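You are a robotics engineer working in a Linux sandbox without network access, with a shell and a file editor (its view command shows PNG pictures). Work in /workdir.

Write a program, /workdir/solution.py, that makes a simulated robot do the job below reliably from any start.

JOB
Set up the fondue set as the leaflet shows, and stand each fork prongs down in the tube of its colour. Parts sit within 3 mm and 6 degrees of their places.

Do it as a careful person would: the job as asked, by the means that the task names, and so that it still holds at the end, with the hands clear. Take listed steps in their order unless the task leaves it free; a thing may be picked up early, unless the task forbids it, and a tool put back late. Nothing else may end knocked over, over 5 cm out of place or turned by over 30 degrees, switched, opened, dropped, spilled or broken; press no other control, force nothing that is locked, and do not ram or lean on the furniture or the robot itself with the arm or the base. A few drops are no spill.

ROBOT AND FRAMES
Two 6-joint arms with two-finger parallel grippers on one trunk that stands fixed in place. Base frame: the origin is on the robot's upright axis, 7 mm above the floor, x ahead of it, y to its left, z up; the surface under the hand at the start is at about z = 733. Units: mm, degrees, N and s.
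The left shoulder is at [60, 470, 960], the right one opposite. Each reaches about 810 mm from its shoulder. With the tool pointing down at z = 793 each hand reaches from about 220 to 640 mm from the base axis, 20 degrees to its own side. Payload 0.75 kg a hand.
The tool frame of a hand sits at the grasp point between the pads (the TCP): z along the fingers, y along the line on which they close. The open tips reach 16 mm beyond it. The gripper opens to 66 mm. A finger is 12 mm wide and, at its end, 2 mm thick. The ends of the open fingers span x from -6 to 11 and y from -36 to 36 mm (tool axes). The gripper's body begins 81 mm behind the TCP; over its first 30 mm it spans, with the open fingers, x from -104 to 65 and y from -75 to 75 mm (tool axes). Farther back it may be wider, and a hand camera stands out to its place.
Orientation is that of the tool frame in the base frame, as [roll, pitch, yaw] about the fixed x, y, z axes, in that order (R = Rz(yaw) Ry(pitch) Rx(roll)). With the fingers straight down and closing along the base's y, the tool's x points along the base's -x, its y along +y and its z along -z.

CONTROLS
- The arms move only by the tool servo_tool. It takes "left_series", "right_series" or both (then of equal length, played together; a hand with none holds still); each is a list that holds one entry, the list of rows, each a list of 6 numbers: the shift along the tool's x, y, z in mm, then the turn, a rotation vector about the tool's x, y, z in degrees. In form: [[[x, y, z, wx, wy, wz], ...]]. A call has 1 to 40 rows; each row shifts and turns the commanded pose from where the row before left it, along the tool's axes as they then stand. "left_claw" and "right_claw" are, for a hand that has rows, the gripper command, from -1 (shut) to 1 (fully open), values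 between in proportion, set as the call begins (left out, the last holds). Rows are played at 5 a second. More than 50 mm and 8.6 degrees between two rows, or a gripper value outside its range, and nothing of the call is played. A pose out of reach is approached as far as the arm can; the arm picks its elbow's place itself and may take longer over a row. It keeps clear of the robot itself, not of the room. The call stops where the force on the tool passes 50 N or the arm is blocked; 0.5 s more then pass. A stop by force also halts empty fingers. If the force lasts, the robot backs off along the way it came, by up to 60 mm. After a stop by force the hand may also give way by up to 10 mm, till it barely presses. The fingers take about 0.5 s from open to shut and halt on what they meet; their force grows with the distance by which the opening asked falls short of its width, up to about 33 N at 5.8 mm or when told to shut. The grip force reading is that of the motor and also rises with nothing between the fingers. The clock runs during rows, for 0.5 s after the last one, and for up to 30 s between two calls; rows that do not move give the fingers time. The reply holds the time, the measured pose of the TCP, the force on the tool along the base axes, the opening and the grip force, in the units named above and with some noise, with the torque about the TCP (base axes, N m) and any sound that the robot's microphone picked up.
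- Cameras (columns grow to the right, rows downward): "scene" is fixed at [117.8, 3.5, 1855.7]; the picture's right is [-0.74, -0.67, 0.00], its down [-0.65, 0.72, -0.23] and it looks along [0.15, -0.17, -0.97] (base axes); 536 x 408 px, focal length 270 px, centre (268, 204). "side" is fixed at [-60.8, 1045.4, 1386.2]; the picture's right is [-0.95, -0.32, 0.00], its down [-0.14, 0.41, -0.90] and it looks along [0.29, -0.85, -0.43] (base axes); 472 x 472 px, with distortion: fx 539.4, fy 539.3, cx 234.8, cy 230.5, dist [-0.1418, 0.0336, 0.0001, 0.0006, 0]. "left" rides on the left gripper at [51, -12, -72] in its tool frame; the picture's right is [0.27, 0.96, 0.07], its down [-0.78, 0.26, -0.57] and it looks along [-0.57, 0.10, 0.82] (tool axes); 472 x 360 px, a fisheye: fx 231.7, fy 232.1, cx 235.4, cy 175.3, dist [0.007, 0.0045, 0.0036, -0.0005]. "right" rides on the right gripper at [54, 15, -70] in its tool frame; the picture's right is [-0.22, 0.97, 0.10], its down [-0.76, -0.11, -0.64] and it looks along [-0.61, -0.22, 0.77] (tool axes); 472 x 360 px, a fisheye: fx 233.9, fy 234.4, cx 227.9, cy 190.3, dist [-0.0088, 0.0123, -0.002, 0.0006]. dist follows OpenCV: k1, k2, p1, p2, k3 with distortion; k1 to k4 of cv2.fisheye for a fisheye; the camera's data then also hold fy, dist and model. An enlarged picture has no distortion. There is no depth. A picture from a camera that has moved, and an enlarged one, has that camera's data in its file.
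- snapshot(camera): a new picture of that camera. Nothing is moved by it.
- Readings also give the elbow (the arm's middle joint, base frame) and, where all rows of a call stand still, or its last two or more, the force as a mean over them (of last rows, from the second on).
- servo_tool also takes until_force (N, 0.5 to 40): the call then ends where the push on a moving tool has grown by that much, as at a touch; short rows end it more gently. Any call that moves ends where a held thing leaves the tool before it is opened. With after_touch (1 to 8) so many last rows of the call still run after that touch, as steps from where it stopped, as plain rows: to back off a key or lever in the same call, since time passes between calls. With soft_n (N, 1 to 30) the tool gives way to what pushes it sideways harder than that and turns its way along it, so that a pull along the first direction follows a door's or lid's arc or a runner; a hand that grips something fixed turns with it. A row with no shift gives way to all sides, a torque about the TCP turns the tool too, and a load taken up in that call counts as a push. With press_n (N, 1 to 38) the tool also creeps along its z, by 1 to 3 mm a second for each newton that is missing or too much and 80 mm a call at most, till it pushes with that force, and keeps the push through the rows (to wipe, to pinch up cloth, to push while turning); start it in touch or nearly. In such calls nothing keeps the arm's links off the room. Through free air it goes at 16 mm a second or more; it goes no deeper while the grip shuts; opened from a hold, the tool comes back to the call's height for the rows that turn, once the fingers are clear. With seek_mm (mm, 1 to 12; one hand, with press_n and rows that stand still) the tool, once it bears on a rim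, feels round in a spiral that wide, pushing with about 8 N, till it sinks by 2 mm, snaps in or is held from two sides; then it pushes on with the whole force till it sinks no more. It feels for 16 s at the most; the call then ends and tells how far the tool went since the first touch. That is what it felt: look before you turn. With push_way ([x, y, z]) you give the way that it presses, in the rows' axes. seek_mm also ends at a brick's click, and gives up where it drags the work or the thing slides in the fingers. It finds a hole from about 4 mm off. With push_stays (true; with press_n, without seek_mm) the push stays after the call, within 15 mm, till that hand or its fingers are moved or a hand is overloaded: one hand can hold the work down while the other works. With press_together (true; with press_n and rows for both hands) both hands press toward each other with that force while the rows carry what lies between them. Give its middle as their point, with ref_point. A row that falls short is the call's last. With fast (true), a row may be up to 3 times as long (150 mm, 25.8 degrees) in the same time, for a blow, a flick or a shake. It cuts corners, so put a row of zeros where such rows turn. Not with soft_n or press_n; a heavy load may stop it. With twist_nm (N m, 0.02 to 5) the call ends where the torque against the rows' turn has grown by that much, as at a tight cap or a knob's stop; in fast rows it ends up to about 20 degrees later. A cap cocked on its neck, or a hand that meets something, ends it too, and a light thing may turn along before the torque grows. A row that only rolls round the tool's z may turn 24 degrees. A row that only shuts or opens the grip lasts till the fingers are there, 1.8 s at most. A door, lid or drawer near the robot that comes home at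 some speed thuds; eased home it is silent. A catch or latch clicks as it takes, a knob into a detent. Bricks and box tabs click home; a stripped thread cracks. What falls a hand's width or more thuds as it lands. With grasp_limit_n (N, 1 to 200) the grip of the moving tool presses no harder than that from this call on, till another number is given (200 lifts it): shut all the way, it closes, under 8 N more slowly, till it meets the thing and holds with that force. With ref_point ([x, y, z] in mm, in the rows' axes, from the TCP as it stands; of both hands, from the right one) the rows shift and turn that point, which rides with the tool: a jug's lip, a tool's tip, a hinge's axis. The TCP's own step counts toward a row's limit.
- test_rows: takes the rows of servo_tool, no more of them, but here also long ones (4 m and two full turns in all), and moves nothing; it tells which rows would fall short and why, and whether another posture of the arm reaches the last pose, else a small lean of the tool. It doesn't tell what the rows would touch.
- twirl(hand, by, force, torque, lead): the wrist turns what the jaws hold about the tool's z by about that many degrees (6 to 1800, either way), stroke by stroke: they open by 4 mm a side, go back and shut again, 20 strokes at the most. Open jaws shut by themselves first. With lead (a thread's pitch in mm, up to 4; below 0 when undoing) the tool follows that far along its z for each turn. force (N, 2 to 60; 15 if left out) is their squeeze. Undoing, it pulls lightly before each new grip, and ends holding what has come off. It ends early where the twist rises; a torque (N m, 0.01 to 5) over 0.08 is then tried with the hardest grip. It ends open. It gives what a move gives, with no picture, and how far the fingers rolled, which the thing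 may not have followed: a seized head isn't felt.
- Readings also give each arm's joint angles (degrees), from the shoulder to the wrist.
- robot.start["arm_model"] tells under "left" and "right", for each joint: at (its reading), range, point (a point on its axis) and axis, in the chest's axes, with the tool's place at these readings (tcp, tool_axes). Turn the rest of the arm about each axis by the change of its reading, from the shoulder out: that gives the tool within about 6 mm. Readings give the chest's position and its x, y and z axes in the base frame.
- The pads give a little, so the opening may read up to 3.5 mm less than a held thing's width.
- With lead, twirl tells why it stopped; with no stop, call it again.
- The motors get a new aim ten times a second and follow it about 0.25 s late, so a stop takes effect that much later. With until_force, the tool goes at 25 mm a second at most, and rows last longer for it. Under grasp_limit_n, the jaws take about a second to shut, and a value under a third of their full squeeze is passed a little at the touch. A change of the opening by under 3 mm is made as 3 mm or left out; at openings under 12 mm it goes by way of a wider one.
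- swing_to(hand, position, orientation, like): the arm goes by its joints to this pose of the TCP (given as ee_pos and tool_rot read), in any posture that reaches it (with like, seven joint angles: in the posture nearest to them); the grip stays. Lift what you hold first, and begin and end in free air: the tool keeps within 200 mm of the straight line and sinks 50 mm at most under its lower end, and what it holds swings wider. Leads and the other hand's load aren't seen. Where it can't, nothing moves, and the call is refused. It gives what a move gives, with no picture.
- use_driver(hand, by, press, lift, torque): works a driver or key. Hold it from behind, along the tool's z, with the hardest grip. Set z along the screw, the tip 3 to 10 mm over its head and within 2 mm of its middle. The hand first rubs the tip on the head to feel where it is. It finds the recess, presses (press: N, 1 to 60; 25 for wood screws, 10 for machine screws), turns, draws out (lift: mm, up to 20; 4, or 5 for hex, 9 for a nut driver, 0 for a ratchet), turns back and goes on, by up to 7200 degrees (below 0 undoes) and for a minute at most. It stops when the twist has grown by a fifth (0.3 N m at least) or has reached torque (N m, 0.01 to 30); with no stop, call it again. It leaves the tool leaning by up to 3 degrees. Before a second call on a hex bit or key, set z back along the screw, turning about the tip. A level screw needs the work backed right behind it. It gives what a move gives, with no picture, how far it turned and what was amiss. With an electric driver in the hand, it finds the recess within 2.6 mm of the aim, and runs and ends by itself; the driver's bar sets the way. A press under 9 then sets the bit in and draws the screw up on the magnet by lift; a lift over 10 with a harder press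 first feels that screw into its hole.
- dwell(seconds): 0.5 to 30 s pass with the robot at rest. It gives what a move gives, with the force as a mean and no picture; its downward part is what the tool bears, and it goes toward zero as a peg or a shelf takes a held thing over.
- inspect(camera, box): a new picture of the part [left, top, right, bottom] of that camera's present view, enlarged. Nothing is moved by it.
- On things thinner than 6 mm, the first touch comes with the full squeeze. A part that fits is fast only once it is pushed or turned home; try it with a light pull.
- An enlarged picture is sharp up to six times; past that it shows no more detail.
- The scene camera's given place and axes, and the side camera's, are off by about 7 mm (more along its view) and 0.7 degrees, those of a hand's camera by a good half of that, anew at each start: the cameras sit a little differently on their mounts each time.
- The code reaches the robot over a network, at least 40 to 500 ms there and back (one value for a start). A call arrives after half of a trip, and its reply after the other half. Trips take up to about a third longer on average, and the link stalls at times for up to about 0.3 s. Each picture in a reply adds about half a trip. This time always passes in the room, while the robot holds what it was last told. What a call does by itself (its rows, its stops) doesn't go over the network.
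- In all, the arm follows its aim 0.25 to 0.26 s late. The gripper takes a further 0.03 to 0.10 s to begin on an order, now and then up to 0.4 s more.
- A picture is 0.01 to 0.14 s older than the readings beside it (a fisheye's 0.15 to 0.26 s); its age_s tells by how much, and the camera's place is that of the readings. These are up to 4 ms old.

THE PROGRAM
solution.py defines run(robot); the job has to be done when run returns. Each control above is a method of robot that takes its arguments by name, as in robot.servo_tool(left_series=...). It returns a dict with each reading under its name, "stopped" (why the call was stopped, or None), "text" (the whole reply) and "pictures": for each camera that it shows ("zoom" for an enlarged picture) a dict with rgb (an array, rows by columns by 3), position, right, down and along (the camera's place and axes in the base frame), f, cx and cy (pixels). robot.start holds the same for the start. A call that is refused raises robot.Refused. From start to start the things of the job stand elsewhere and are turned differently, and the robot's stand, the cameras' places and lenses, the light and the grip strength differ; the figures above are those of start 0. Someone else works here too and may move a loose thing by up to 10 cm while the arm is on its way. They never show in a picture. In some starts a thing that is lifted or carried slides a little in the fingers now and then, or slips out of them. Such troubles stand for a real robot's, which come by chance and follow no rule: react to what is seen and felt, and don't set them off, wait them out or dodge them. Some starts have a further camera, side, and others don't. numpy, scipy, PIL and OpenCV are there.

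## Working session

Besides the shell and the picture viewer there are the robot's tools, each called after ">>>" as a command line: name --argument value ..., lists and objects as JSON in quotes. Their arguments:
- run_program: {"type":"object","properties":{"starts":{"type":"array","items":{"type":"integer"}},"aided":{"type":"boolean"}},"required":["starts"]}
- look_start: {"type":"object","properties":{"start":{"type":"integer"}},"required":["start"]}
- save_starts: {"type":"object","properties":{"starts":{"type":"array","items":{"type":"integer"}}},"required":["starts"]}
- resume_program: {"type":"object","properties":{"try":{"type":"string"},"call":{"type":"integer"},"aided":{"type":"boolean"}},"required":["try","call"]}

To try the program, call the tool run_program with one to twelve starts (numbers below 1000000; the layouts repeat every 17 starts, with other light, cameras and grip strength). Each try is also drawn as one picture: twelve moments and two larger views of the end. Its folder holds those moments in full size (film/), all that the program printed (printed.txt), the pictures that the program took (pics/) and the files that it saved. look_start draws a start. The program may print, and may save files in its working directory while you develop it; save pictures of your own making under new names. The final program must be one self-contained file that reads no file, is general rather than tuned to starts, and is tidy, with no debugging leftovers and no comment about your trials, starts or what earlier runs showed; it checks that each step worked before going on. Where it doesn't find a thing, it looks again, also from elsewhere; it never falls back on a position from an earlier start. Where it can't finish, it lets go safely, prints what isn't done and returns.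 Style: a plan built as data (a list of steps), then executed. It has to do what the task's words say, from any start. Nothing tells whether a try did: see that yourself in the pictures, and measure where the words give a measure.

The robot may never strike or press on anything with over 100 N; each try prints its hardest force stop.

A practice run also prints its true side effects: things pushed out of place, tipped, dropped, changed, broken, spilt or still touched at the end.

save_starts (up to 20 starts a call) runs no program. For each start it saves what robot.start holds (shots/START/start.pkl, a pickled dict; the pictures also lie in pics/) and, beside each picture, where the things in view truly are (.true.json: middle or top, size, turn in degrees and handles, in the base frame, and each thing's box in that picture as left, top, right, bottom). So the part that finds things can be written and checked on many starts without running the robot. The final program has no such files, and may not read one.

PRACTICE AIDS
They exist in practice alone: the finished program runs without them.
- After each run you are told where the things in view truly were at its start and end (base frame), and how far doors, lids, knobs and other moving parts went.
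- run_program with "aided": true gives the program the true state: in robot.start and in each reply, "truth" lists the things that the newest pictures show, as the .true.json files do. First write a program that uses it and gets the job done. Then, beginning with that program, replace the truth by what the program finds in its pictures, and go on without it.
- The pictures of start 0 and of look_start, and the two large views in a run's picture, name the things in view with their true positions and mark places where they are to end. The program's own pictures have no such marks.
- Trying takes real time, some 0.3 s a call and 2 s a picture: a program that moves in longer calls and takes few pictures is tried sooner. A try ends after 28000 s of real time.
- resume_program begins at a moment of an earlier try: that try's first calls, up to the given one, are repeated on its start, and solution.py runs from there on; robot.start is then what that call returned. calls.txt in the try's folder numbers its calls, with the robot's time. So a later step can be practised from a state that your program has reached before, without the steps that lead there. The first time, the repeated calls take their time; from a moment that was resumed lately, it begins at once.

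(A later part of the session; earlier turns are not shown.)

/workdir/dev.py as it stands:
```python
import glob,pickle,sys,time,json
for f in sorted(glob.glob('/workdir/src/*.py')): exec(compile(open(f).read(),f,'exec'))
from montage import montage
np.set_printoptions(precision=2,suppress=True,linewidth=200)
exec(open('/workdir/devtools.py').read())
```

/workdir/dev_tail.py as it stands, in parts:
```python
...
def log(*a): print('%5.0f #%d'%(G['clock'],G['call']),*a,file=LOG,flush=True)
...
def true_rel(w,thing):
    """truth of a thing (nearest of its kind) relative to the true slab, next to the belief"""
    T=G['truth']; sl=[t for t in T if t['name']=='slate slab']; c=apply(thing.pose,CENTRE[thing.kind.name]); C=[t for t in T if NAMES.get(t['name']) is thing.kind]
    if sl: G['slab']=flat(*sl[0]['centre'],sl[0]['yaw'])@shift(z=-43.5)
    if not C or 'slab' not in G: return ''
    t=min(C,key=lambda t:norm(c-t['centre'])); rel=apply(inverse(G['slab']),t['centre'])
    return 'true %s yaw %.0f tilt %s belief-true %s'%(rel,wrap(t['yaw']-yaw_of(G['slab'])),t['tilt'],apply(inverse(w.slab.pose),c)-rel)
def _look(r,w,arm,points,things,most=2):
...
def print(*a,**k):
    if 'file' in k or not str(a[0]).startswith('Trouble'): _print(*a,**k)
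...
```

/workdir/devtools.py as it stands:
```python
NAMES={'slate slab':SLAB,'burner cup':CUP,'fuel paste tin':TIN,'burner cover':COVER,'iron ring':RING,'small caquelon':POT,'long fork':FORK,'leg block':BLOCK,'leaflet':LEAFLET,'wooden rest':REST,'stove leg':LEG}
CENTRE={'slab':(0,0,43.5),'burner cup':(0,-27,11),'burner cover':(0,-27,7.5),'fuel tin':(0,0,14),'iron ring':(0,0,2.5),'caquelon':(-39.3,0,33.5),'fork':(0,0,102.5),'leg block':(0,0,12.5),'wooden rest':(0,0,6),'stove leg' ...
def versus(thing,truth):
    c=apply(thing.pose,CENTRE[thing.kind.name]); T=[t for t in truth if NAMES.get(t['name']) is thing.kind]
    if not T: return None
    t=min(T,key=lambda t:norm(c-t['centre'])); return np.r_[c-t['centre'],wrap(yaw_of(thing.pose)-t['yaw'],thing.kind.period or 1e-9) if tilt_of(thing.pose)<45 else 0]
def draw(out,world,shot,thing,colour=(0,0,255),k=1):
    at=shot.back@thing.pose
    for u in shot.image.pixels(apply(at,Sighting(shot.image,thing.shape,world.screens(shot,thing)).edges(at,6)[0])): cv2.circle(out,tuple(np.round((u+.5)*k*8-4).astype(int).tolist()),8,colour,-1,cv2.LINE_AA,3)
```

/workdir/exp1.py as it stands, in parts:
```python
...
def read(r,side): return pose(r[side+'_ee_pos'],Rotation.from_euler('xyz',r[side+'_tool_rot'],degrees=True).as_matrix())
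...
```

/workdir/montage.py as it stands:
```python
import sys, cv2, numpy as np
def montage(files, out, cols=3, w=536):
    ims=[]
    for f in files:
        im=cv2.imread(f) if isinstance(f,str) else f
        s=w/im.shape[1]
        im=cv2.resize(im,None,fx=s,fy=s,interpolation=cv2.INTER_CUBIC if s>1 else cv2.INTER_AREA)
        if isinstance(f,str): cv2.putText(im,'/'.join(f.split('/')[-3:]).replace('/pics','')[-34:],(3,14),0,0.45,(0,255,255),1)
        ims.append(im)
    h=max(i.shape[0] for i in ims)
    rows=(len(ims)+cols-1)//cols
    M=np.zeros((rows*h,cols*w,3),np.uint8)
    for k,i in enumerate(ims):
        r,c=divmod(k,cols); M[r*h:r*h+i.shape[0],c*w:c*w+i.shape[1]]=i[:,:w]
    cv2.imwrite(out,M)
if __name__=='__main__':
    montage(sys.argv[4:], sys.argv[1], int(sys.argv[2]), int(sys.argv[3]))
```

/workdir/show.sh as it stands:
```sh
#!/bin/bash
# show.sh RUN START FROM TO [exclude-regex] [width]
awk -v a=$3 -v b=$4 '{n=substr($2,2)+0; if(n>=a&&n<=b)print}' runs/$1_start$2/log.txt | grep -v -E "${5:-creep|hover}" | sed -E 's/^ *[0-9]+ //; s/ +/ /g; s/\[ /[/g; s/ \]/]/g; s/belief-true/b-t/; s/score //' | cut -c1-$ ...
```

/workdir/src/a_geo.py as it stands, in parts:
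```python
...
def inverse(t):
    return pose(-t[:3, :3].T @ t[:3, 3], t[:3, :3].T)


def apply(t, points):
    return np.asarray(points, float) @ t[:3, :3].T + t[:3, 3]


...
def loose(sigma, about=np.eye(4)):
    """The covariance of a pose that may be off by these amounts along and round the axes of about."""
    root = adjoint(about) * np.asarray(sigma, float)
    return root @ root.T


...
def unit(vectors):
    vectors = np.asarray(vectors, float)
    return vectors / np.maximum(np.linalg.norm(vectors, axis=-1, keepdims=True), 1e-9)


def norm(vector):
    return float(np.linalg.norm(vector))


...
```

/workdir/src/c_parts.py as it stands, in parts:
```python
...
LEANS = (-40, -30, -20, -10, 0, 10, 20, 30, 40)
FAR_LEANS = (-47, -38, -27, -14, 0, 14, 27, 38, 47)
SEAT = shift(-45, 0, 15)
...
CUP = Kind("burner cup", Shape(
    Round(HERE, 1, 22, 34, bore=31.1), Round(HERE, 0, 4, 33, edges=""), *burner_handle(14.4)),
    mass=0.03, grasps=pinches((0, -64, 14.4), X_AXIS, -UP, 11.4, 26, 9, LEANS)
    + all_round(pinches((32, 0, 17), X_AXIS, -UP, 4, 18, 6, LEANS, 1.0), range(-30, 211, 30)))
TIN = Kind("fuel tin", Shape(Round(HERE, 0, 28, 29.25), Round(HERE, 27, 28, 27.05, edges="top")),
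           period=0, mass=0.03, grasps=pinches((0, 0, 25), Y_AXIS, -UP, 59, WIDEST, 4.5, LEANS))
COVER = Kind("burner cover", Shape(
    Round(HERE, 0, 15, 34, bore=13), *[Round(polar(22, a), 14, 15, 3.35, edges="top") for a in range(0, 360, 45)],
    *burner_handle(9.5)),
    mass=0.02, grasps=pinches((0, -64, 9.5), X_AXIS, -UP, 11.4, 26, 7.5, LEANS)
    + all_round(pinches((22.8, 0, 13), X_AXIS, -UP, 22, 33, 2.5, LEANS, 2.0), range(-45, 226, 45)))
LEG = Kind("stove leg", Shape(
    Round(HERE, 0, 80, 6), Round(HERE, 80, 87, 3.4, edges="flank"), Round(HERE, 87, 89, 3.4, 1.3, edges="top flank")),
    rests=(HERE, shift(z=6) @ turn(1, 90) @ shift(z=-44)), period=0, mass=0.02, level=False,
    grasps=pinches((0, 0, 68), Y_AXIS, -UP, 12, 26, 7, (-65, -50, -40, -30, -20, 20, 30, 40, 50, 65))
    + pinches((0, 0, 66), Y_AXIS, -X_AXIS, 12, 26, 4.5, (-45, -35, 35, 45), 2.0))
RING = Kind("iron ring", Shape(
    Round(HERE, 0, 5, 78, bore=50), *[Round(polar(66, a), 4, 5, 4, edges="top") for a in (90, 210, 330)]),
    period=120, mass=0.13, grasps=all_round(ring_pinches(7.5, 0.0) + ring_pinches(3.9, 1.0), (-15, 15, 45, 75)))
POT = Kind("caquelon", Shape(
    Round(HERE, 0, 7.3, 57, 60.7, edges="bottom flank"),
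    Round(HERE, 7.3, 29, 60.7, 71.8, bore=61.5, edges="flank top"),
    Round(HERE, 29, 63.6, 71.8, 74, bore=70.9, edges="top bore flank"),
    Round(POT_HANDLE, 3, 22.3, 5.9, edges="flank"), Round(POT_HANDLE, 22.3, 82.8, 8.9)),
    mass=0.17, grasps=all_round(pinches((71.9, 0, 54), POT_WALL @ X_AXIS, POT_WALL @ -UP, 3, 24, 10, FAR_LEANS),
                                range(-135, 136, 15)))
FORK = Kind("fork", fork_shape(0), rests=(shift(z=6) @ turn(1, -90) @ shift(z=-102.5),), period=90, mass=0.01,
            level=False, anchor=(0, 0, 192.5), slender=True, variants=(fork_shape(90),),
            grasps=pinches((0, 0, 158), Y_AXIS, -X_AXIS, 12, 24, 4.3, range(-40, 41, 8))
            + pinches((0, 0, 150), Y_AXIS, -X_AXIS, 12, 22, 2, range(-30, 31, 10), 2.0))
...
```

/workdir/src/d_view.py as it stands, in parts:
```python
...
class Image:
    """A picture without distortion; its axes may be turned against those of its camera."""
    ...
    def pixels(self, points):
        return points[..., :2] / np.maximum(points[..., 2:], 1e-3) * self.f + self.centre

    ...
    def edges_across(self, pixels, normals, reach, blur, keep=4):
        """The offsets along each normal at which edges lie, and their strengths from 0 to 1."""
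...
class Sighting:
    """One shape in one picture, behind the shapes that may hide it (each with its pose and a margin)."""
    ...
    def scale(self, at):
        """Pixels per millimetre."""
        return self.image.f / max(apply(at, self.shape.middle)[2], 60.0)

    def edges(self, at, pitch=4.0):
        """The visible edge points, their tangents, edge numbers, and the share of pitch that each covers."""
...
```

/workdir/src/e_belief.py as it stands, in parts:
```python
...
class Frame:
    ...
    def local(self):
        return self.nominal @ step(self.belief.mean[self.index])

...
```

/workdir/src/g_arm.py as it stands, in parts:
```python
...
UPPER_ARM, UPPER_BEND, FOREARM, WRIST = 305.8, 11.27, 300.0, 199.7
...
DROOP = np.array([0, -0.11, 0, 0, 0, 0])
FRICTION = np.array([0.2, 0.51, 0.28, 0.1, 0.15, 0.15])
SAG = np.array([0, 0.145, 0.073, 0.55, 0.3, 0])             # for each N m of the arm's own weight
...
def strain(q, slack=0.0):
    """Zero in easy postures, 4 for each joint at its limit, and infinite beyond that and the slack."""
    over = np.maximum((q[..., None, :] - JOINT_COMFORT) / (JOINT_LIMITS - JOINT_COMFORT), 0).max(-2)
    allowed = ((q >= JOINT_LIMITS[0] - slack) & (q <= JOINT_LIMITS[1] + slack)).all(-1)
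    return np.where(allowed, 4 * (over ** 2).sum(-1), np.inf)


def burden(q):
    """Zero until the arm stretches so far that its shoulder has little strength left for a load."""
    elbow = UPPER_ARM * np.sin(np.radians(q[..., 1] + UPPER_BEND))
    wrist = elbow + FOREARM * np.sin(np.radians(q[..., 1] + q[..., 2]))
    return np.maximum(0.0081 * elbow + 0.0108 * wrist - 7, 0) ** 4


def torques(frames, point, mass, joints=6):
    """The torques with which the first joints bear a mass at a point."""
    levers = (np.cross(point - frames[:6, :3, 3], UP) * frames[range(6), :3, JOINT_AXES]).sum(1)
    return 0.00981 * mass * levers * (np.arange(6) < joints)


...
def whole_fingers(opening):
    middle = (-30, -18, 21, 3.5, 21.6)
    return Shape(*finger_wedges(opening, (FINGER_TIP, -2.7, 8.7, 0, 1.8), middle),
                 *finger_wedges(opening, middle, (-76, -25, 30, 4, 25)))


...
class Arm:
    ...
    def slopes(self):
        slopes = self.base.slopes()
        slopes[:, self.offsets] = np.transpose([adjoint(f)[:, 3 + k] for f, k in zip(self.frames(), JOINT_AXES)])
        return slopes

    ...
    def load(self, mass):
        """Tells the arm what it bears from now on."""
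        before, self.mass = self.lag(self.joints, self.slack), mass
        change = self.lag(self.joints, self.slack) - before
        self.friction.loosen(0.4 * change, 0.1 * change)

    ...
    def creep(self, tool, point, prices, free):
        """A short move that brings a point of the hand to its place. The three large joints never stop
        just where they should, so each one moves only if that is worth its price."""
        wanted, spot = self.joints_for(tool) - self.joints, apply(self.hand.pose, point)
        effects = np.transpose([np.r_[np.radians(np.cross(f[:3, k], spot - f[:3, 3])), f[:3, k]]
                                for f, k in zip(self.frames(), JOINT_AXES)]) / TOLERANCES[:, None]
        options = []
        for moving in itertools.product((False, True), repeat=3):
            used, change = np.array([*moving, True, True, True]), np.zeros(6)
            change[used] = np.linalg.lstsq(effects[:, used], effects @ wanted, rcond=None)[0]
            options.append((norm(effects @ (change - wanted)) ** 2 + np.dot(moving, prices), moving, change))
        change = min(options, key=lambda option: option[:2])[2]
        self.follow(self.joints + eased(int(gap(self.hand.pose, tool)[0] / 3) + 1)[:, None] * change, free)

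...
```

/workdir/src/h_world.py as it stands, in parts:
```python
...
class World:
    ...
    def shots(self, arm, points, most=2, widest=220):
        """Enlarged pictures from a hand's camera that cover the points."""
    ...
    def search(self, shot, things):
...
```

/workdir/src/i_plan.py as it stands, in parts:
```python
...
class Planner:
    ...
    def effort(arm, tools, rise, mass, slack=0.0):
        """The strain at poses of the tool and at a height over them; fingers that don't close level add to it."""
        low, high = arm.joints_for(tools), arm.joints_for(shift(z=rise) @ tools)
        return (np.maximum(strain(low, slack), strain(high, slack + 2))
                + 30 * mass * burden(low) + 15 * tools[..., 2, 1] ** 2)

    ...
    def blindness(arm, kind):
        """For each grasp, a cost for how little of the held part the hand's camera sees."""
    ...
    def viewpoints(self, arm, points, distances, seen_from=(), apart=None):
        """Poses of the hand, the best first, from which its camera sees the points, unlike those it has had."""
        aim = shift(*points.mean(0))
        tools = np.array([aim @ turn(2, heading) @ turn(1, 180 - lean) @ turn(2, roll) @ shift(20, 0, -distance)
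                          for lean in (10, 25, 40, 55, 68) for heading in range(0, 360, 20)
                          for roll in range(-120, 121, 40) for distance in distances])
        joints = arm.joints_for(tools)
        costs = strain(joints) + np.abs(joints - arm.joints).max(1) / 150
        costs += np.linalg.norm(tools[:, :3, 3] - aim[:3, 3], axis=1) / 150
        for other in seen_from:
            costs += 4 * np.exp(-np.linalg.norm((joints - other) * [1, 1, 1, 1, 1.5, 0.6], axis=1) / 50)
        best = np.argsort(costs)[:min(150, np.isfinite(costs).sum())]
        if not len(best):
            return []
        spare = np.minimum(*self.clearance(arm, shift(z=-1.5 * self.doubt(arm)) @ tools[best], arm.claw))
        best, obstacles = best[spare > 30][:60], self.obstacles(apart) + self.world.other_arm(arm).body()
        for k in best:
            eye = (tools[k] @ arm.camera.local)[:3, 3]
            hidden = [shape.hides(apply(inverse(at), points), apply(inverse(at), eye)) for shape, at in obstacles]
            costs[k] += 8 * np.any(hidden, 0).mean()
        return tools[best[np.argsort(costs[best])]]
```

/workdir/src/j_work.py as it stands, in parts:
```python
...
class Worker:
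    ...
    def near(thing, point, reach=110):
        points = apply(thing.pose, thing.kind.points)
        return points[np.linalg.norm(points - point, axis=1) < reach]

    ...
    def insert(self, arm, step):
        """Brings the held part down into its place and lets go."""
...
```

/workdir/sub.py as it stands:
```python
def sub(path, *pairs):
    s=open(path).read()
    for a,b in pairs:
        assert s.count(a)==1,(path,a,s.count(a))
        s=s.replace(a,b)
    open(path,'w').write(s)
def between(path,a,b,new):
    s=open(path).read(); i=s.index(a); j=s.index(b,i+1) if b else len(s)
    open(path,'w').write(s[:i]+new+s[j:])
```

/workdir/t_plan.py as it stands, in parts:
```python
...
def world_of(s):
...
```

```bash
cd /workdir && cat > t_fe.py <<'E'
exec(open('dev.py').read())
import collections
acc=collections.defaultdict(list); sc=[]
for f in sorted(glob.glob('runs/020_start*/shots.pkl')):
    S=pickle.load(open(f,'rb'))
    for s in S:
        if s['kind']!='fork' or s['held'] or s['score']<.35: continue
        im=Image(s['pic']); 
        if abs((inverse(s['table'])@s['at'])[2,2])>.5: continue
        scr=[(whole_fingers(round(s['opening'])),s['hand'],.5)]
        fit,sh=max(((Sighting(im,sh,scr).fit(s['at'],loose((.7,.7,.7,.3,.3,.3))),sh) for sh in (FORK.shape,*FORK.variants)),key=lambda p:p[0].score)
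        if fit.length<200: continue
        sg=Sighting(im,sh,scr); p,t,n,c=sg.edges(fit.at); px,no,sl=sg.slopes(fit.at,p,t); fin=max(.9,.25*sg.scale(fit.at))
        off,stg=im.edges_across(px,no,2.5*fin+1,.8); near=(stg*np.exp(-.5*(off/fin)**2)).max(1)
        off2,st2=im.edges_across(px,no,5,.8); k=st2.argmax(1); o=off2[range(len(k)),k]
        axis=im.pixels(apply(fit.at,p*[0,0,1])); outward=np.sign(((px-axis)*no).sum(1))
        mm=apply(fit.at,p)[:,2]/im.f
        for name,m in (('prong',p[:,2]<26),('neck',(p[:,2]>=26)&(p[:,2]<38)),('shaft',(p[:,2]>=39)&(p[:,2]<124)),('handle',(p[:,2]>126)&(p[:,2]<179)),('cap',(p[:,2]>181)&(p[:,2]<203.5)),('cross',(abs(t[:,2])<.5)&(p[:,2]>100))):
            if c[m].sum()>0: acc[name].append((c[m].sum()/c.sum(),near[m]@c[m]/c[m].sum(),st2[m].max(1).mean(),np.median((o*outward*mm)[m])))
        sc.append(fit.score)
    del S
print(len(sc),np.round(sorted(sc),2))
for k,v in acc.items(): print(k,len(v),np.mean(v,0),np.std(v,0))
E
python3 t_fe.py
```

```text
36 [0.36 0.37 0.38 0.4  0.4  0.4  0.43 0.43 0.43 0.44 0.44 0.44 0.45 0.45 0.45 0.46 0.46 0.47 0.47 0.47 0.47 0.48 0.48 0.48 0.49 0.49 0.5  0.5  0.52 0.52 0.53 0.53 0.54 0.55 0.56 0.56]
prong 32 [ 0.13  0.51  0.73 -0.8 ] [0.06 0.13 0.12 0.72]
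neck 32 [ 0.05  0.58  0.74 -0.62] [0.02 0.14 0.13 0.55]
shaft 36 [ 0.36  0.36  0.8  -1.01] [0.11 0.07 0.12 0.49]
handle 36 [ 0.29  0.49  0.66 -0.1 ] [0.08 0.08 0.05 0.3 ]
cap 25 [ 0.14  0.68  0.8  -0.05] [0.02 0.07 0.04 0.17]
cross 36 [ 0.1   0.51  0.63 -0.04] [0.04 0.08 0.1  0.07]
```

```bash
cd /workdir && for d in runs/02[6-9]_start*; do grep -B6 -E "TROUBLE the .* isn't where" $d/log.txt | grep -E "MISS|TROUBLE" | grep -v -E "slab" | sed -E 's/^ *[0-9]+ #[0-9]+ +pic [0-9]+ //; s/ d \[.*//; s/.*TROUBLE.*/|/; s/ score//; s/ len /\//' | tr '\n' ' ' | sed "s|^|${d#runs/} |" | cut -c1-250 | grep '/' ; done; echo; grep -h -B1 -A1 -E "pic .* score" runs/02[6-9]_start*/log.txt | grep -E "tilt ([1-8][0-9]|[5-9])\.[0-9] true .* tilt (0|90) " | awk '{t=0; for(i=1;i<=NF;i++) if($i=="tilt"){ if(t==0) t=$(i+1); else u=$(i+1)}; d=t-u; if(d>5||d<-5) print $2,$3,$4,t,u}' | head -20
```

```text
026_start14 iron ring 0.10/813 | iron ring 0.13/820 | iron ring 0.07/510 | iron ring 0.12/532 | 
026_start15 iron ring 0.22/384 iron ring 0.28/202 | iron ring 0.06/257 iron ring 0.02/328 | iron ring 0.29/191 iron ring 0.19/295 | iron ring 0.23/838 | iron ring 0.17/382 | iron ring 0.15/221 iron ring 0.17/647 | 
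028_start13 burner cup 0.01/403 burner cup 0.01/406 | 
029_start10 red fork 0.00/288 red fork 0.00/283 | 
029_start12 green fork 0.01/353 green fork 0.01/352 | 
029_start15 yellow fork 0.19/345 yellow fork 0.11/354 | 
029_start16 yellow fork 0.37/398 yellow fork 0.34/423 | 
029_start4 green fork 0.04/315 green fork 0.04/317 | 
029_start8 yellow fork 0.36/18 

#53 iron ring 18.8 0
#56 iron ring 19.7 0
#734 yellow fork 80.9 90
#826 red fork 79.6 90
#244 burner cover 10.9 0
#302 burner cover 10.5 0
#695 blue fork 79.3 90
#610 green fork 79.6 90
#614 green fork 79.5 90
#640 green fork 74.4 90
#644 green fork 74.1 90
```

```bash
cd /workdir && ./show.sh 029 4 335 400 'hover' 140
```

```text
#335 pic 63 iron ring 0.77 len 237 d [0.7 -2.6 -1.8 -0.3 -0.2 0.3] 
#335 pic 64 iron ring 0.72 len 307 d [-0.2 1.3 0.4 -0.2 -0.4 0.] 
#335 iron ring tilt 0.3 true [-307.9 -80.7 14.5] yaw -180 tilt 0 b-t [-2.7 1.9 -0.9]
#336 creep err [-1.7 0.5 -1.5] 0.6 sl 0+0--+ open 43.9
#337 creep err [0.1 0.2 -0.9] 0.6 sl 0+0--+ open 43.9
#339 pic 65 iron ring 0.77 len 276 d [-0.3 0.1 0.3 0.1 0. 0.] 
#339 pic 66 iron ring 0.79 len 103 d [-0.1 0. -0.1 0.1 0. -0.] 
#339 iron ring tilt 0.2 true [-307.9 -80.7 14.5] yaw -180 tilt 0 b-t [-2.7 1.9 -0.8]
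#340 creep err [1.4 -1.3 1.] 0.1 sl 0+0--+ open 43.9
#341 creep err [0.9 0.6 -0.9] 0.6 sl 000++- open 43.9
#342 creep err [0.7 -1.5 1.5] 0.5 sl 0+0--+ open 43.9
#343 creep err [0.8 -1.2 1.2] 0.3 sl 0+0++- open 43.9
#344 creep err [0.9 -0.6 0.4] 0.3 sl 0+0+-- open 43.9
#344 sink [0.9 -0.6 -2.1]
#345 grip 0 -> 25.9 31.8
#346 straight err [1. -0.8 0.] 0.4 open 25.9
#348 pic 67 iron ring 0.74 len 203 d [1.4 -0.5 0.2 -0.5 0.3 0.5] 
#348 pic 68 iron ring 0.85 len 55 d [-0. 0. 0.1 0.1 -0.1 0.] 
#348 iron ring tilt 0.3 true [-308.3 -79.8 59.5] yaw -180 tilt 0 b-t [-2.4 1.5 -0.5]
#349 STOPPED [1.0, 0.7, 0.4] [50.2, 40.2, 0.0, 83.7, 35.6, 40.6, 111.0] 0.0
#349 TROUBLE the left arm was stopped (stopped in row 14 (left hand): the held thing left the tool; the commanded pose is now the measured o
#361 find iron ring (array([430.6, -0.7, 742.1]), 3, 'true [-162.2 -150.3 11.5] yaw -180 tilt 7 b-t [-1.6 0.7 0.1]')
#361 survey slab 0.67/2489, leaf 0.59/1671, caqu 0.73/1348, rest 0.74/1125 MOVED 8.3 0.2, bloc 0.65/548, cove* 0.53/750, cup* 0.72/146, tin*
#361 MOVE iron ring right cost 1.5 grasp 2 final real 521
#362 travel right err [-3. -3.2 0.] q [54 43 81 13 35 -32] open 43.7
#363 pic 70 iron ring 0.76 len 781 d [0.1 1.5 0.3 -3.1 2. -0.] 
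#363 iron ring tilt 6.8 true [-162.2 -150.3 11.5] yaw -180 tilt 7 b-t [-1.6 0.2 0.5]
#364 creep err [-0.4 1.7 1.7] 0.6 sl ++---+ open 43.7
#365 creep err [0.2 0.9 1.3] 0.6 sl 0+0--+ open 43.7
#367 pic 71 iron ring 0.75 len 584 d [-1.1 -0.5 -0.1 -0.1 0.1 -0.1] 
#367 pic 72 iron ring 0.72 len 156 d [0. -0.1 -0.1 -0. -0. -0.] 
#367 iron ring tilt 6.9 true [-162.2 -150.3 11.5] yaw -180 tilt 7 b-t [-1.5 0.3 0.4]
#368 creep err [-0.1 -1.3 0.3] 0.4 sl 0+0--+ open 43.7
#369 creep err [0.3 -1.2 1.1] 0.7 sl 0+0+-- open 43.9
#370 creep err [-0.1 -1.4 0.1] 0.3 sl +00--+ open 43.7
#371 creep err [0.2 -1.4 1.3] 0.7 sl 0+0+-- open 43.9
#372 creep err [0.3 -1.4 1.4] 0.7 sl 0+0+-- open 44.2
#373 creep err [0.3 -1.4 1.4] 0.7 sl 0+0+-- open 44.2
#374 creep err [-0.3 -1.6 1.3] 1.2 sl 000+-- open 43.9
#375 creep err [-0.3 -1.6 1.3] 1.2 sl 000+-- open 43.7
#376 creep err [0.1 -1.3 4.8] 1.6 sl 0+0+-- open 44.2
#377 creep err [0.2 -1.2 6.8] 2.0 sl 0+0+-- open 44.2
#377 sink [0.2 -1.2 5.3]
#377 TROUBLE the fingers don't get down to the iron ring
#378 straight err [-1.3 -2.4 -1.5] 0.2 open 43.7
#390 survey slab 0.69/2416, leaf 0.59/1671, caqu 0.73/1348, ring 0.77/1114, rest 0.74/1125, bloc 0.65/548, cove* 0.53/750, cup* 0.71/146, ti
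#390 MOVE iron ring right cost 1.7 grasp 38 final real 547
#391 travel right err [1.2 1.2 -0.7] q [50 45 75 18 51 -68] open 43.7
#392 pic 74 iron ring 0.78 len 784 d [0.6 1.2 -0.2 0.1 -0.1 0.1] 
#392 iron ring tilt 6.9 true [-162.2 -150.3 11.5] yaw -180 tilt 7 b-t [-1.6 0.1 0.4]
#393 creep err [1.2 -0.6 -0.3] 0.5 sl 0+0+-- open 43.7
#394 creep err [0.2 1.2 2.4] 0.5 sl 0+0+-- open 43.7
#395 creep err [0.1 1. 0.7] 0.2 sl 0+0--+ open 43.7
#397 pic 75 iron ring 0.77 len 604 d [-1.4 -0.6 -0.3 0. -0. -0.1] 
#397 pic 76 iron ring 0.66 len 147 d [0.1 -0. 0.2 0.1 0. -0.1] 
#397 iron ring tilt 6.9 true [-162.2 -150.3 11.5] yaw -180 tilt 7 b-t [-1.4 0.2 0.4]
#398 creep err [-1.2 -1.5 -0.9] 1.0 sl 0+0--+ open 43.7
#399 creep err [0. 0.5 0.4] 0.5 sl 000+-- open 43.7
#400 creep err [0.4 0.4 1.4] 0.5 sl 0+0+-0 open 43.9
```

```bash
cd /workdir && cat > /tmp/e.py <<'E'
import sys; sys.path.insert(0,'/workdir')
from sub import *
between('src/g_arm.py','def burden(q):','def torques(','''def burden(q, mass):
    """Zero until the arm stretches so far that its shoulder has hardly the strength to lift it and its load."""
    upper, fore, roll, pitch = np.radians([q[..., 1] + UPPER_BEND, q[..., 1] + q[..., 2], q[..., 3], q[..., 4]])
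    elbow = UPPER_ARM * np.sin(upper)
    wrist = elbow + FOREARM * np.sin(fore)
    outward = np.sin(fore) * np.cos(pitch) + np.cos(fore) * np.sin(pitch) * np.cos(roll)
    torque = 0.00981 * (0.96 * elbow + 1.56 * wrist + 90 * outward + mass * (wrist + WRIST * outward + 30))
    return 1.6 * np.maximum(torque - 10.7, 0) ** 4


''')
sub('src/g_arm.py',('FRICTION = np.array([0.2, 0.51, 0.28,','FRICTION = np.array([0.2, 0.54, 0.22,'),
("""        options = []
        for moving""","""        options, lifting = [], 30 * burden(self.joints, self.mass)
        for moving"""),
("""            options.append((norm(effects @ (change - wanted)) ** 2 + np.dot(moving, prices), moving, change))
""","""            price = np.dot(moving, prices) + lifting * (change[1] < 0)
            options.append((norm(effects @ (change - wanted)) ** 2 + price, moving, change))
"""))
sub('src/c_parts.py',('FAR_LEANS = (-47, -38, -27, -14, 0, 14, 27, 38, 47)','FAR_LEANS = (-56, -47, -38, -27, -14, 0, 14, 27, 38, 47, 56)'),('mass=0.17','mass=0.21'))
sub('src/i_plan.py',('30 * mass * burden(low)','burden(low, mass)'),
('costs = strain(joints) + np.abs','costs = strain(joints) + burden(joints, 0) + np.abs'))
E
python3 /tmp/e.py; cat > t_el.py <<'E'
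exec(open('t_plan.py').read().split("if __name__")[0])
w=world_of(11); arm=w.arms[0]; eye=arm.camera.local[:3,3]
for kind,ks in ((CUP,range(18)),(COVER,range(36)),(TIN,range(9)),(RING,range(11)),(POT,range(11)),(LEG,range(10))):
    b=Planner.blindness(arm,kind); top=[0,0,kind.points[np.hypot(*kind.points[:,:2].T)<80][:,2].max()]
    print(kind.name,' '.join('%d:%.0f/%.0f/%.1f'%(k,np.degrees(np.arcsin(kind.grips[k][2,0])),np.degrees(np.arcsin(unit(apply(kind.grips[k],eye)-top)[2])),b[k]) for k in ks))
E
python3 t_el.py; grep -h MOVE runs/029_start*/log.txt | grep -E "cup|cover|caque|ring" | awk '{print $5=="left"||$5=="right"?$4" "$9:$5" "$10}' | sort | uniq -c | tr -s ' \n' ' '
```

```text
burner cup 0:-40/36/0.6 1:-30/57/0.7 2:-20/71/0.8 3:-10/76/0.9 4:0/73/1.0 5:10/67/1.2 6:20/60/1.1 7:30/54/1.0 8:40/47/0.8 9:-40/8/0.9 10:-30/14/1.1 11:-20/19/1.1 12:-10/25/1.2 13:0/31/1.3 14:10/37/1.5 15:20/44/1.6 16:30/51/1.6 17:40/57/1.6
burner cover 0:-40/40/0.6 1:-30/59/0.9 2:-20/72/1.4 3:-10/77/1.6 4:0/74/1.8 5:10/68/1.8 6:20/61/1.8 7:30/55/1.7 8:40/48/1.6 9:-40/9/1.4 10:-30/15/1.3 11:-20/21/1.3 12:-10/26/1.4 13:0/32/1.4 14:10/39/1.5 15:20/45/2.1 16:30/52/2.1 17:40/59/2.1 18:-40/18/0.2 19:-30/27/0.2 20:-20/36/0.2 21:-10/44/0.2 22:0/53/0.3 23:10/60/0.3 24:20/66/0.3 25:30/69/0.3 26:40/67/0.3 27:-40/19/0.0 28:-30/29/0.0 29:-20/39/0.2 30:-10/48/0.3 31:0/58/0.4 32:10/68/0.4 33:20/78/0.3 34:30/85/0.2 35:40/79/0.1
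fuel tin 0:-40/18/0.0 1:-30/27/0.0 2:-20/37/0.0 3:-10/47/0.0 4:0/56/0.0 5:10/67/0.0 6:20/76/0.0 7:30/81/0.0 8:40/77/0.0
iron ring 0:-56/1/0.1 1:-47/8/0.1 2:-38/14/0.3 3:-27/22/0.4 4:-14/31/0.5 5:0/39/0.5 6:14/46/0.4 7:27/49/0.3 8:38/49/0.1 9:47/47/0.1 10:56/44/0.0
caquelon 0:-56/-4/0.3 1:-47/3/0.6 2:-38/9/0.8 3:-27/17/1.0 4:-14/25/1.2 5:0/32/1.5 6:14/38/1.3 7:27/41/1.1 8:38/41/0.7 9:47/39/0.7 10:56/37/0.6
stove leg 0:-65/-18/0.7 1:-50/-4/0.5 2:-40/6/0.3 3:-30/16/0.1 4:-20/26/0.0 5:20/71/0.0 6:30/79/0.1 7:40/74/0.1 8:50/64/0.1 9:65/47/0.3
 1 0.50/2278, ring* 1 0.53/2594, ring 1 0.53/2744, ring 1 0.54/2698, ring 1 0.55/2764, ring 1 0.57/1902, ring* 1 0.59/2125, ring* 1 0.60/2099, ring* 1 0.62/1832, ring* 1 0.62/2672, ring 1 0.62/2793, ring 1 0.63/2589, ring 1 0.63/2738, ring 1 0.64/2768 0.59/1677, 1 0.65/2756 0.58/1677, 1 0.65/2767 0.60/1686, 1 0.65/3087, ring 1 0.66/2586, ring 1 0.66/2908, ring 1 0.67/2489, rest 1 0.67/2811, ring 1 0.69/2591, ring 1 0.69/2824, ring 1 0.70/2662 0.60/1671, 1 0.70/3108, ring 1 0.70/3175, ring 1 caquelon 13 3 caquelon 151 1 caquelon 165 1 caquelon 168 3 caquelon 169 1 caquelon 187 1 caquelon 19 1 caquelon 259 1 caquelon 321 1 caquelon 337 1 caquelon 340 3 caquelon 37 1 caquelon 5 2 caquelon 55 5 cover 10 3 cover 11 1 cover 12 1 cover 2 1 cover 3 3 cover 9 1 cup 118 1 cup 5 2 cup 61 2 cup 64 1 cup 7 2 cup 82 1 cup 9 1 ring 106 1 ring 127 2 ring 138 1 ring 2 1 ring 24 1 ring 28 1 ring 38 5 ring 55 1 ring 56 1 ring 58 1 ring 67 2 ring 91 
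```

```bash
cd /workdir && cat > fin.sh <<'E'
#!/bin/bash
# true end poses against targets (aided runs)
python3 - $1 <<'P'
import sys,glob,re,numpy as np
T={'cup':((-52,-26,-16),-15),'tin':((-45,0,-9),None),'cover':((-38,-26,3),15),'ring':((-45,0,56),None),'caquelon':((-84.3,0,92),0)}
for f in sorted(glob.glob('runs/%s_start*/log.txt'%sys.argv[1]),key=lambda f:int(re.search(r'start(\d+)',f)[1])):
    out=[];n=0
    for l in open(f):
        if 'FINAL' not in l: continue
        n+=1; m=re.search(r'(\w+) tries (\d) error (\S+) true \[(.*?)\] yaw (\S+)',l)
        if m and m[1] in T:
            p,y=T[m[1]]; t=np.array(m[4].split(),float); yaw=float(m[5])
            if y is not None:
                r={'cup':(0,-27),'cover':(0,-27),'caquelon':(-39.3,0)}[m[1]]; c,s=np.cos(np.radians(yaw)),np.sin(np.radians(yaw)); d=np.hypot(t[0]-(c*r[0]-s*r[1])+45,t[1]-(s*r[0]+c*r[1]))
                out.append('%s %.1f/%.1f/%+.0f(%s)'%(m[1][:3],d,np.hypot(*(t-p)[:2]),yaw-y,m[3][1:]))
            else: out.append('%s %.1f'%(m[1][:3],np.hypot(*(t-p)[:2])))
    print(re.search(r'start(\d+)',f)[1],n,' '.join(out))
P
E
chmod +x fin.sh; ./fin.sh 029; grep -n -E "MOVE burner cup|DONE burner cup" runs/029_start1[0-6]/log.txt | cut -c1-150 | grep -A1 MOVE | awk '{print $1,$3,$4,$7,$8,$9,$10,$11,$12,$13,$14,$15}' | head -20
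```

```text
4 12 cup 1.2/1.0/-3(.53) tin 1.6 cov 2.0/2.1/-1(.51) rin 0.7 caq 2.3/2.5/+1(.47)
8 12 cup 1.2/1.7/-2(.42) tin 1.0 cov 0.9/0.8/+0(.39) rin 1.0 caq 0.5/0.3/+1(.39)
10 12 cup 1.6/1.9/-1(.42) tin 2.3 cov 2.6/2.9/-1(.60) rin 1.0 caq 0.9/0.9/+0(.14)
11 11 cup 1.1/1.2/+0(.31) tin 1.6 cov 2.2/2.1/+5(.65) rin 1.3
12 12 cup 0.5/0.5/+0(.20) tin 0.2 cov 0.9/0.8/+0(.34) rin 0.2 caq 0.6/0.6/+0(.42)
13 12 cup 1.1/0.9/-3(.46) tin 1.9 cov 0.8/0.9/+0(.48) rin 0.6 caq 1.2/1.2/+0(.19)
14 12 cup 0.3/0.5/+1(.20) tin 1.7 cov 1.9/1.8/+0(.39) rin 1.3 caq 0.7/0.7/+0(.20)
15 12 cup 0.7/1.0/+2(.37) tin 0.8 cov 1.7/1.8/+0(.22) rin 0.8 caq 0.9/0.9/+0(.19)
16 12 cup 1.4/0.9/+1(.38) tin 1.7 cov 1.1/1.0/+0(.57) rin 1.1 caq 0.2/0.2/+0(.21)
runs/029_start10/log.txt:42: #65 MOVE right cost 7.0 grasp 64 final real 137 
runs/029_start10/log.txt:98: #97 DONE error 0.18 [-0.1 -0.5 -0.5 -0.2 -0.1 -0. ]
runs/029_start11/log.txt:40: #50 MOVE right cost 13.5 grasp 61 final real 124 
runs/029_start11/log.txt:102: #88 DONE error 0.18 [-0.4 -0.3 -0.3 0.2 -0.1 -0.2] true
runs/029_start12/log.txt:40: #54 MOVE right cost 7.4 grasp 61 final real 142 
runs/029_start12/log.txt:93: #83 DONE error 0.32 [ 0.9 -0.4 -0.3 0.2 -0.3 0.1]
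runs/029_start13/log.txt:40: #50 MOVE right cost 5.0 grasp 82 final real 126 
runs/029_start13/log.txt:105: #89 DONE error 0.42 [ 1.2 -0.4 -0.4 -0.1 -0.3 -0.2]
runs/029_start14/log.txt:40: #54 MOVE right cost 8.1 grasp 118 final real 134 
runs/029_start14/log.txt:98: #88 DONE error 0.46 [ 0.4 1.3 -0.4 0.2 -0.3 0.3]
runs/029_start15/log.txt:40: #50 MOVE left cost 3.3 grasp 7 final real 130 
runs/029_start15/log.txt:93: #97 MOVE left cost 3.6 grasp 9 final real 196 
runs/029_start15/log.txt:166: #145 DONE error 0.36 [ 0.7 0.7 -1.2 -0.1 -0.1 0.4]
runs/029_start16/log.txt:40: #50 MOVE right cost 6.1 grasp 64 final real 129 
runs/029_start16/log.txt:118: #100 DONE error 0.17 [-0.4 -0.2 -0.5 -0.2 -0.1 1. ]
```

```bash
cd /workdir && for s in 4 10 13; do a=$(grep -n "DONE fuel tin" runs/029_start$s/log.txt | head -1 | cut -d: -f1); sed -n "$((a-24)),${a}p" runs/029_start$s/log.txt | grep -v -E "pic .* (slab|cup)" | sed -E 's/^ *[0-9]+ //; s/ +/ /g; s/\[ /[/g; s/ \]/]/g; s/belief-true/b-t/; s/score //' | cut -c1-125 | tail -17; echo; done
```

```text
#132 sink [-1.2 -0.8 0.2]
#134 pic 26 fuel tin 0.83 len 306 d [-0. -0. -0. -0. -0. 0.] 
#134 pic 27 fuel tin 0.79 len 141 d [-0. 0. -0. -0. 0. 0.] 
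#134 fuel tin tilt 0.7 true [-43.1 -0.9 35.5] yaw 109 tilt 0 b-t [-0.7 0.1 -0.2]
#134 entered True 0.7 1.0
#135 creep err [2. 0.7 0.6] 0.4 sl 0-0--+ open 57.4
#136 creep err [1. 0. 0.7] 0.8 sl 000+++ open 57.4
#137 creep err [-1. -0.2 -1.2] 1.3 sl 0+0++- open 57.4
#138 creep err [-0.3 0.2 -0.2] 1.1 sl 000--+ open 57.4
#139 creep err [-0.3 0.2 -1.4] 1.1 sl 000--+ open 57.4
#139 hover 2 [-0.3 0.2 0.6]
#139 sink [-0.3 0.2 0.6]
#140 grip 66.0 -> 66.0 0.1
#141 straight err [0.5 0.1 0.9] 0.1 open 66.0
#142 pic 28 fuel tin 0.77 len 265 d [-0.2 0.1 -0.3 0.1 0.8 -0.] 
#142 fuel tin tilt 0.6 true [-44. -1.3 34.5] yaw 109 tilt 0 b-t [-0.5 0.5 0.2]
#142 DONE fuel tin error 0.26 [0.6 -1. -0.2 -0.9 0.5 150.2] true [-44. -1.3 34.5] yaw 109 tilt 0 b-t [-0.5 0.4 0.3]

#126 hover 20.5 [0.2 -0.4 20.1]
#127 creep err [0.9 0.7 1.5] 0.6 sl 0+0--+ open 57.0
#128 creep err [0.1 0.2 0.5] 0.5 sl 0+0--+ open 57.0
#129 creep err [-0.3 -0.4 -0.6] 0.5 sl 0+0--+ open 57.0
#129 sink [-0.3 -0.4 3.5]
#131 pic 25 fuel tin 0.87 len 250 d [-0. -0. -0. -0. -0. -0.] 
#131 pic 26 fuel tin 0.86 len 330 d [0. -0. 0. 0. -0. 0.] 
#131 fuel tin tilt 0.2 true [-45. 0.2 38.5] yaw 114 tilt 0 b-t [-0.3 -0.7 -0.4]
#131 entered True 3.2 0.5
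#131 hover 2 [-0.5 0.1 3.1]
#132 creep err [-0. 0.3 0.6] 0.4 sl 0+0--+ open 57.0
#132 sink [-0. 0.3 1.]
#133 grip 66.0 -> 65.9 0.1
#134 straight err [0.4 -0.2 -1.4] 0.4 open 65.9
#135 pic 27 fuel tin 0.76 len 221 d [0.3 -0.7 -0.5 0.1 -0. -0.] 
#135 fuel tin tilt 0.2 true [-46. 0.2 34.5] yaw 115 tilt 0 b-t [-0. -0.8 0.2]
#135 DONE fuel tin error 0.26 [-1. -0.6 -0.2 0. -0.1 -75.1] true [-46. 0.2 34.5] yaw 115 tilt 0 b-t [-0. -0.8 0.3]

#132 creep err [0.7 0.7 1.4] 0.6 sl 000++- open 57.4
#133 creep err [0.7 0.7 1.4] 0.6 sl 000++- open 57.4
#134 creep err [0.7 0.7 1.4] 0.6 sl 000++- open 57.4
#134 hover 2 [0.7 0.7 3.4]
#135 creep err [1.6 1.5 3.6] 0.7 sl 0+0-0+ open 57.4
#136 creep err [0.6 1.1 1.4] 0.6 sl 0+000- open 57.4
#136 sink [0.6 1.1 -0.7]
#137 creep err [-0.3 0.3 0.] 0.8 sl 0-0++- open 57.4
#137 hover 2 [-0.3 0.3 2.]
#138 creep err [0.9 1.5 1.] 0.7 sl 0+0--+ open 57.4
#139 creep err [-0.4 1. -0.8] 1.0 sl 0+0++- open 57.4
#139 sink [-0.4 1. -0.4]
#140 grip 66.0 -> 65.9 0.2
#141 straight err [0. 2.8 2.7] 0.6 open 65.9
#142 pic 27 fuel tin 0.80 len 220 d [-0.5 0.3 -1.3 -0.4 0.3 -0.] 
#142 fuel tin tilt 0.5 true [-45.6 -0.6 35.5] yaw 153 tilt 0 b-t [0.1 -0.9 -1.8]
#142 DONE fuel tin error 0.39 [0.4 -1.7 -0.5 -2.7 -0.9 120.5] true [-45.6 -0.6 35.5] yaw 153 tilt 0 b-t [0.5 -1. -1.]
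```

```bash
cd /workdir && for s in 10 4; do a=$(grep -n "DONE burner cover" runs/029_start$s/log.txt | head -1 | cut -d: -f1); sed -n "$((a-44)),${a}p" runs/029_start$s/log.txt | grep -v -E "pic .* (slab|cup|tin)" | sed -E 's/^ *[0-9]+ //; s/ +/ /g; s/\[ /[/g; s/ \]/]/g; s/belief-true/b-t/; s/score //; s/burner //; s/ open.*//' | cut -c1-105 | tail -27; echo; done
```

```text
#193 entered True 2.2 1.0
#194 creep err [-0.3 1.7 1.2] 0.8 sl -00+--
#195 creep err [0.6 0.6 1.8] 1.1 sl 000-++
#196 creep err [-0.1 1.1 -0.3] 1.1 sl 0+0+-+
#197 creep err [0.7 0.2 1.1] 1.4 sl 000-++
#198 creep err [-0.5 1.4 -0.7] 1.4 sl 000++-
#198 hover 2 [-0.5 1.4 2.1]
#199 creep err [0.7 1.7 1.2] 1.5 sl 0+0--0
#200 creep err [0.9 1.3 1.2] 1.0 sl --0++-
#201 creep err [1.7 0.8 2.5] 1.3 sl 0+0--0
#201 sink [1.7 0.8 0.4]
#202 creep err [1.4 1.1 2.4] 0.6 sl 0-+---
#203 creep err [0. 1.1 1.3] 0.4 sl 0+0++-
#204 creep err [0. 0.7 0.1] 0.5 sl 0+0-+0
#204 hover 2 [0. 0.7 2.1]
#205 creep err [0.7 1.1 0.6] 0.6 sl 0+0---
#205 sink [0.7 1.1 1.]
#206 creep err [1. 1.5 1.6] 0.6 sl 000+++
#207 creep err [0.9 1.3 1.6] 0.7 sl 000-+-
#208 creep err [0.3 0.6 -1.4] 1.1 sl 0+00+-
#208 hover 2 [0.3 0.6 0.6]
#208 sink [0.3 0.6 0.6]
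#209 grip 22.9 -> 23.0 0.1
#210 straight err [-0.1 1.5 -0.8] 0.2
#211 pic 39 cover 0.70 len 315 d [-0.3 0.7 -1.4 0.1 -0.1 -0.2] 
#211 cover tilt 0.2 true [-40.6 -24.7 46.5] yaw 14 tilt 0 b-t [0.6 -0.5 -1.3]
#211 DONE cover error 0.60 [-1.3 1.2 -1.1 0. -0.1 -0.8] true [-40.6 -24.7 46.5] yaw 14 tilt 0 b-t [0.6 -0

#166 cover tilt 0.4 true [-37.3 -29.9 78.5] yaw 16 tilt 0 b-t [-0.3 1.2 0.2]
#167 creep err [-0.6 0.7 -0.9] 0.3 sl 0+0--+
#167 hover 17 [-0.6 0.7 18.3]
#168 pic 34 cover 0.76 len 223 d [-0. 0. -0. -0. -0. 0.] 
#168 cover tilt 0.3 true [-38. -28.1 65.5] yaw 15 tilt 0 b-t [-0.2 0.7 -1.1]
#169 creep err [0. 0.8 -1.] 0.3 sl 0+0--+
#170 creep err [0. -0.7 0.4] 0.6 sl 000-++
#170 hover 12.5 [0. -0.7 11.9]
#171 creep err [0.6 0.3 2.4] 0.5 sl 0+0+-+
#172 creep err [2.3 1.4 5.2] 0.4 sl 0+00--
#173 creep err [1.6 0.8 1.4] 0.5 sl 0+0+0+
#173 sink [1.6 0.8 1.9]
#175 pic 35 cover 0.76 len 218 d [-0.4 -0.2 0.6 0.5 -0.4 0.4] 
#175 pic 36 cover 0.80 len 166 d [0. -0. -0. -0. -0.1 -0.] 
#175 cover tilt 0.9 true [-38.8 -26.3 48.5] yaw 15 tilt 1 b-t [-0.6 1.7 0.4]
#175 entered True 3.2 2.4
#176 creep err [-0.2 -1.2 -0.1] 0.8 sl 0-0+++
#177 creep err [1. 0.3 0.7] 0.6 sl 000+-+
#178 creep err [0.2 0.1 1.1] 0.6 sl 000++0
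#178 hover 2 [0.2 0.1 3.1]
#179 creep err [0.4 0.3 -1.] 0.5 sl 0+0+-+
#179 sink [0.4 0.3 -0.6]
#180 grip 22.8 -> 22.8 0.0
#181 straight err [-0.1 -0.5 0.4] 0.3
#182 pic 37 cover 0.79 len 346 d [-0.7 0.1 -0.1 -0.2 -0. 0.2] 
#182 cover tilt 0.3 true [-38. -28.1 46.5] yaw 14 tilt 0 b-t [-1.4 1.8 -0.]
#182 DONE cover error 0.48 [-1.4 0.1 -0.1 -0.2 -0. -0.1] true [-38. -28.1 46.5] yaw 14 tilt 0 b-t [-1.4 1
```

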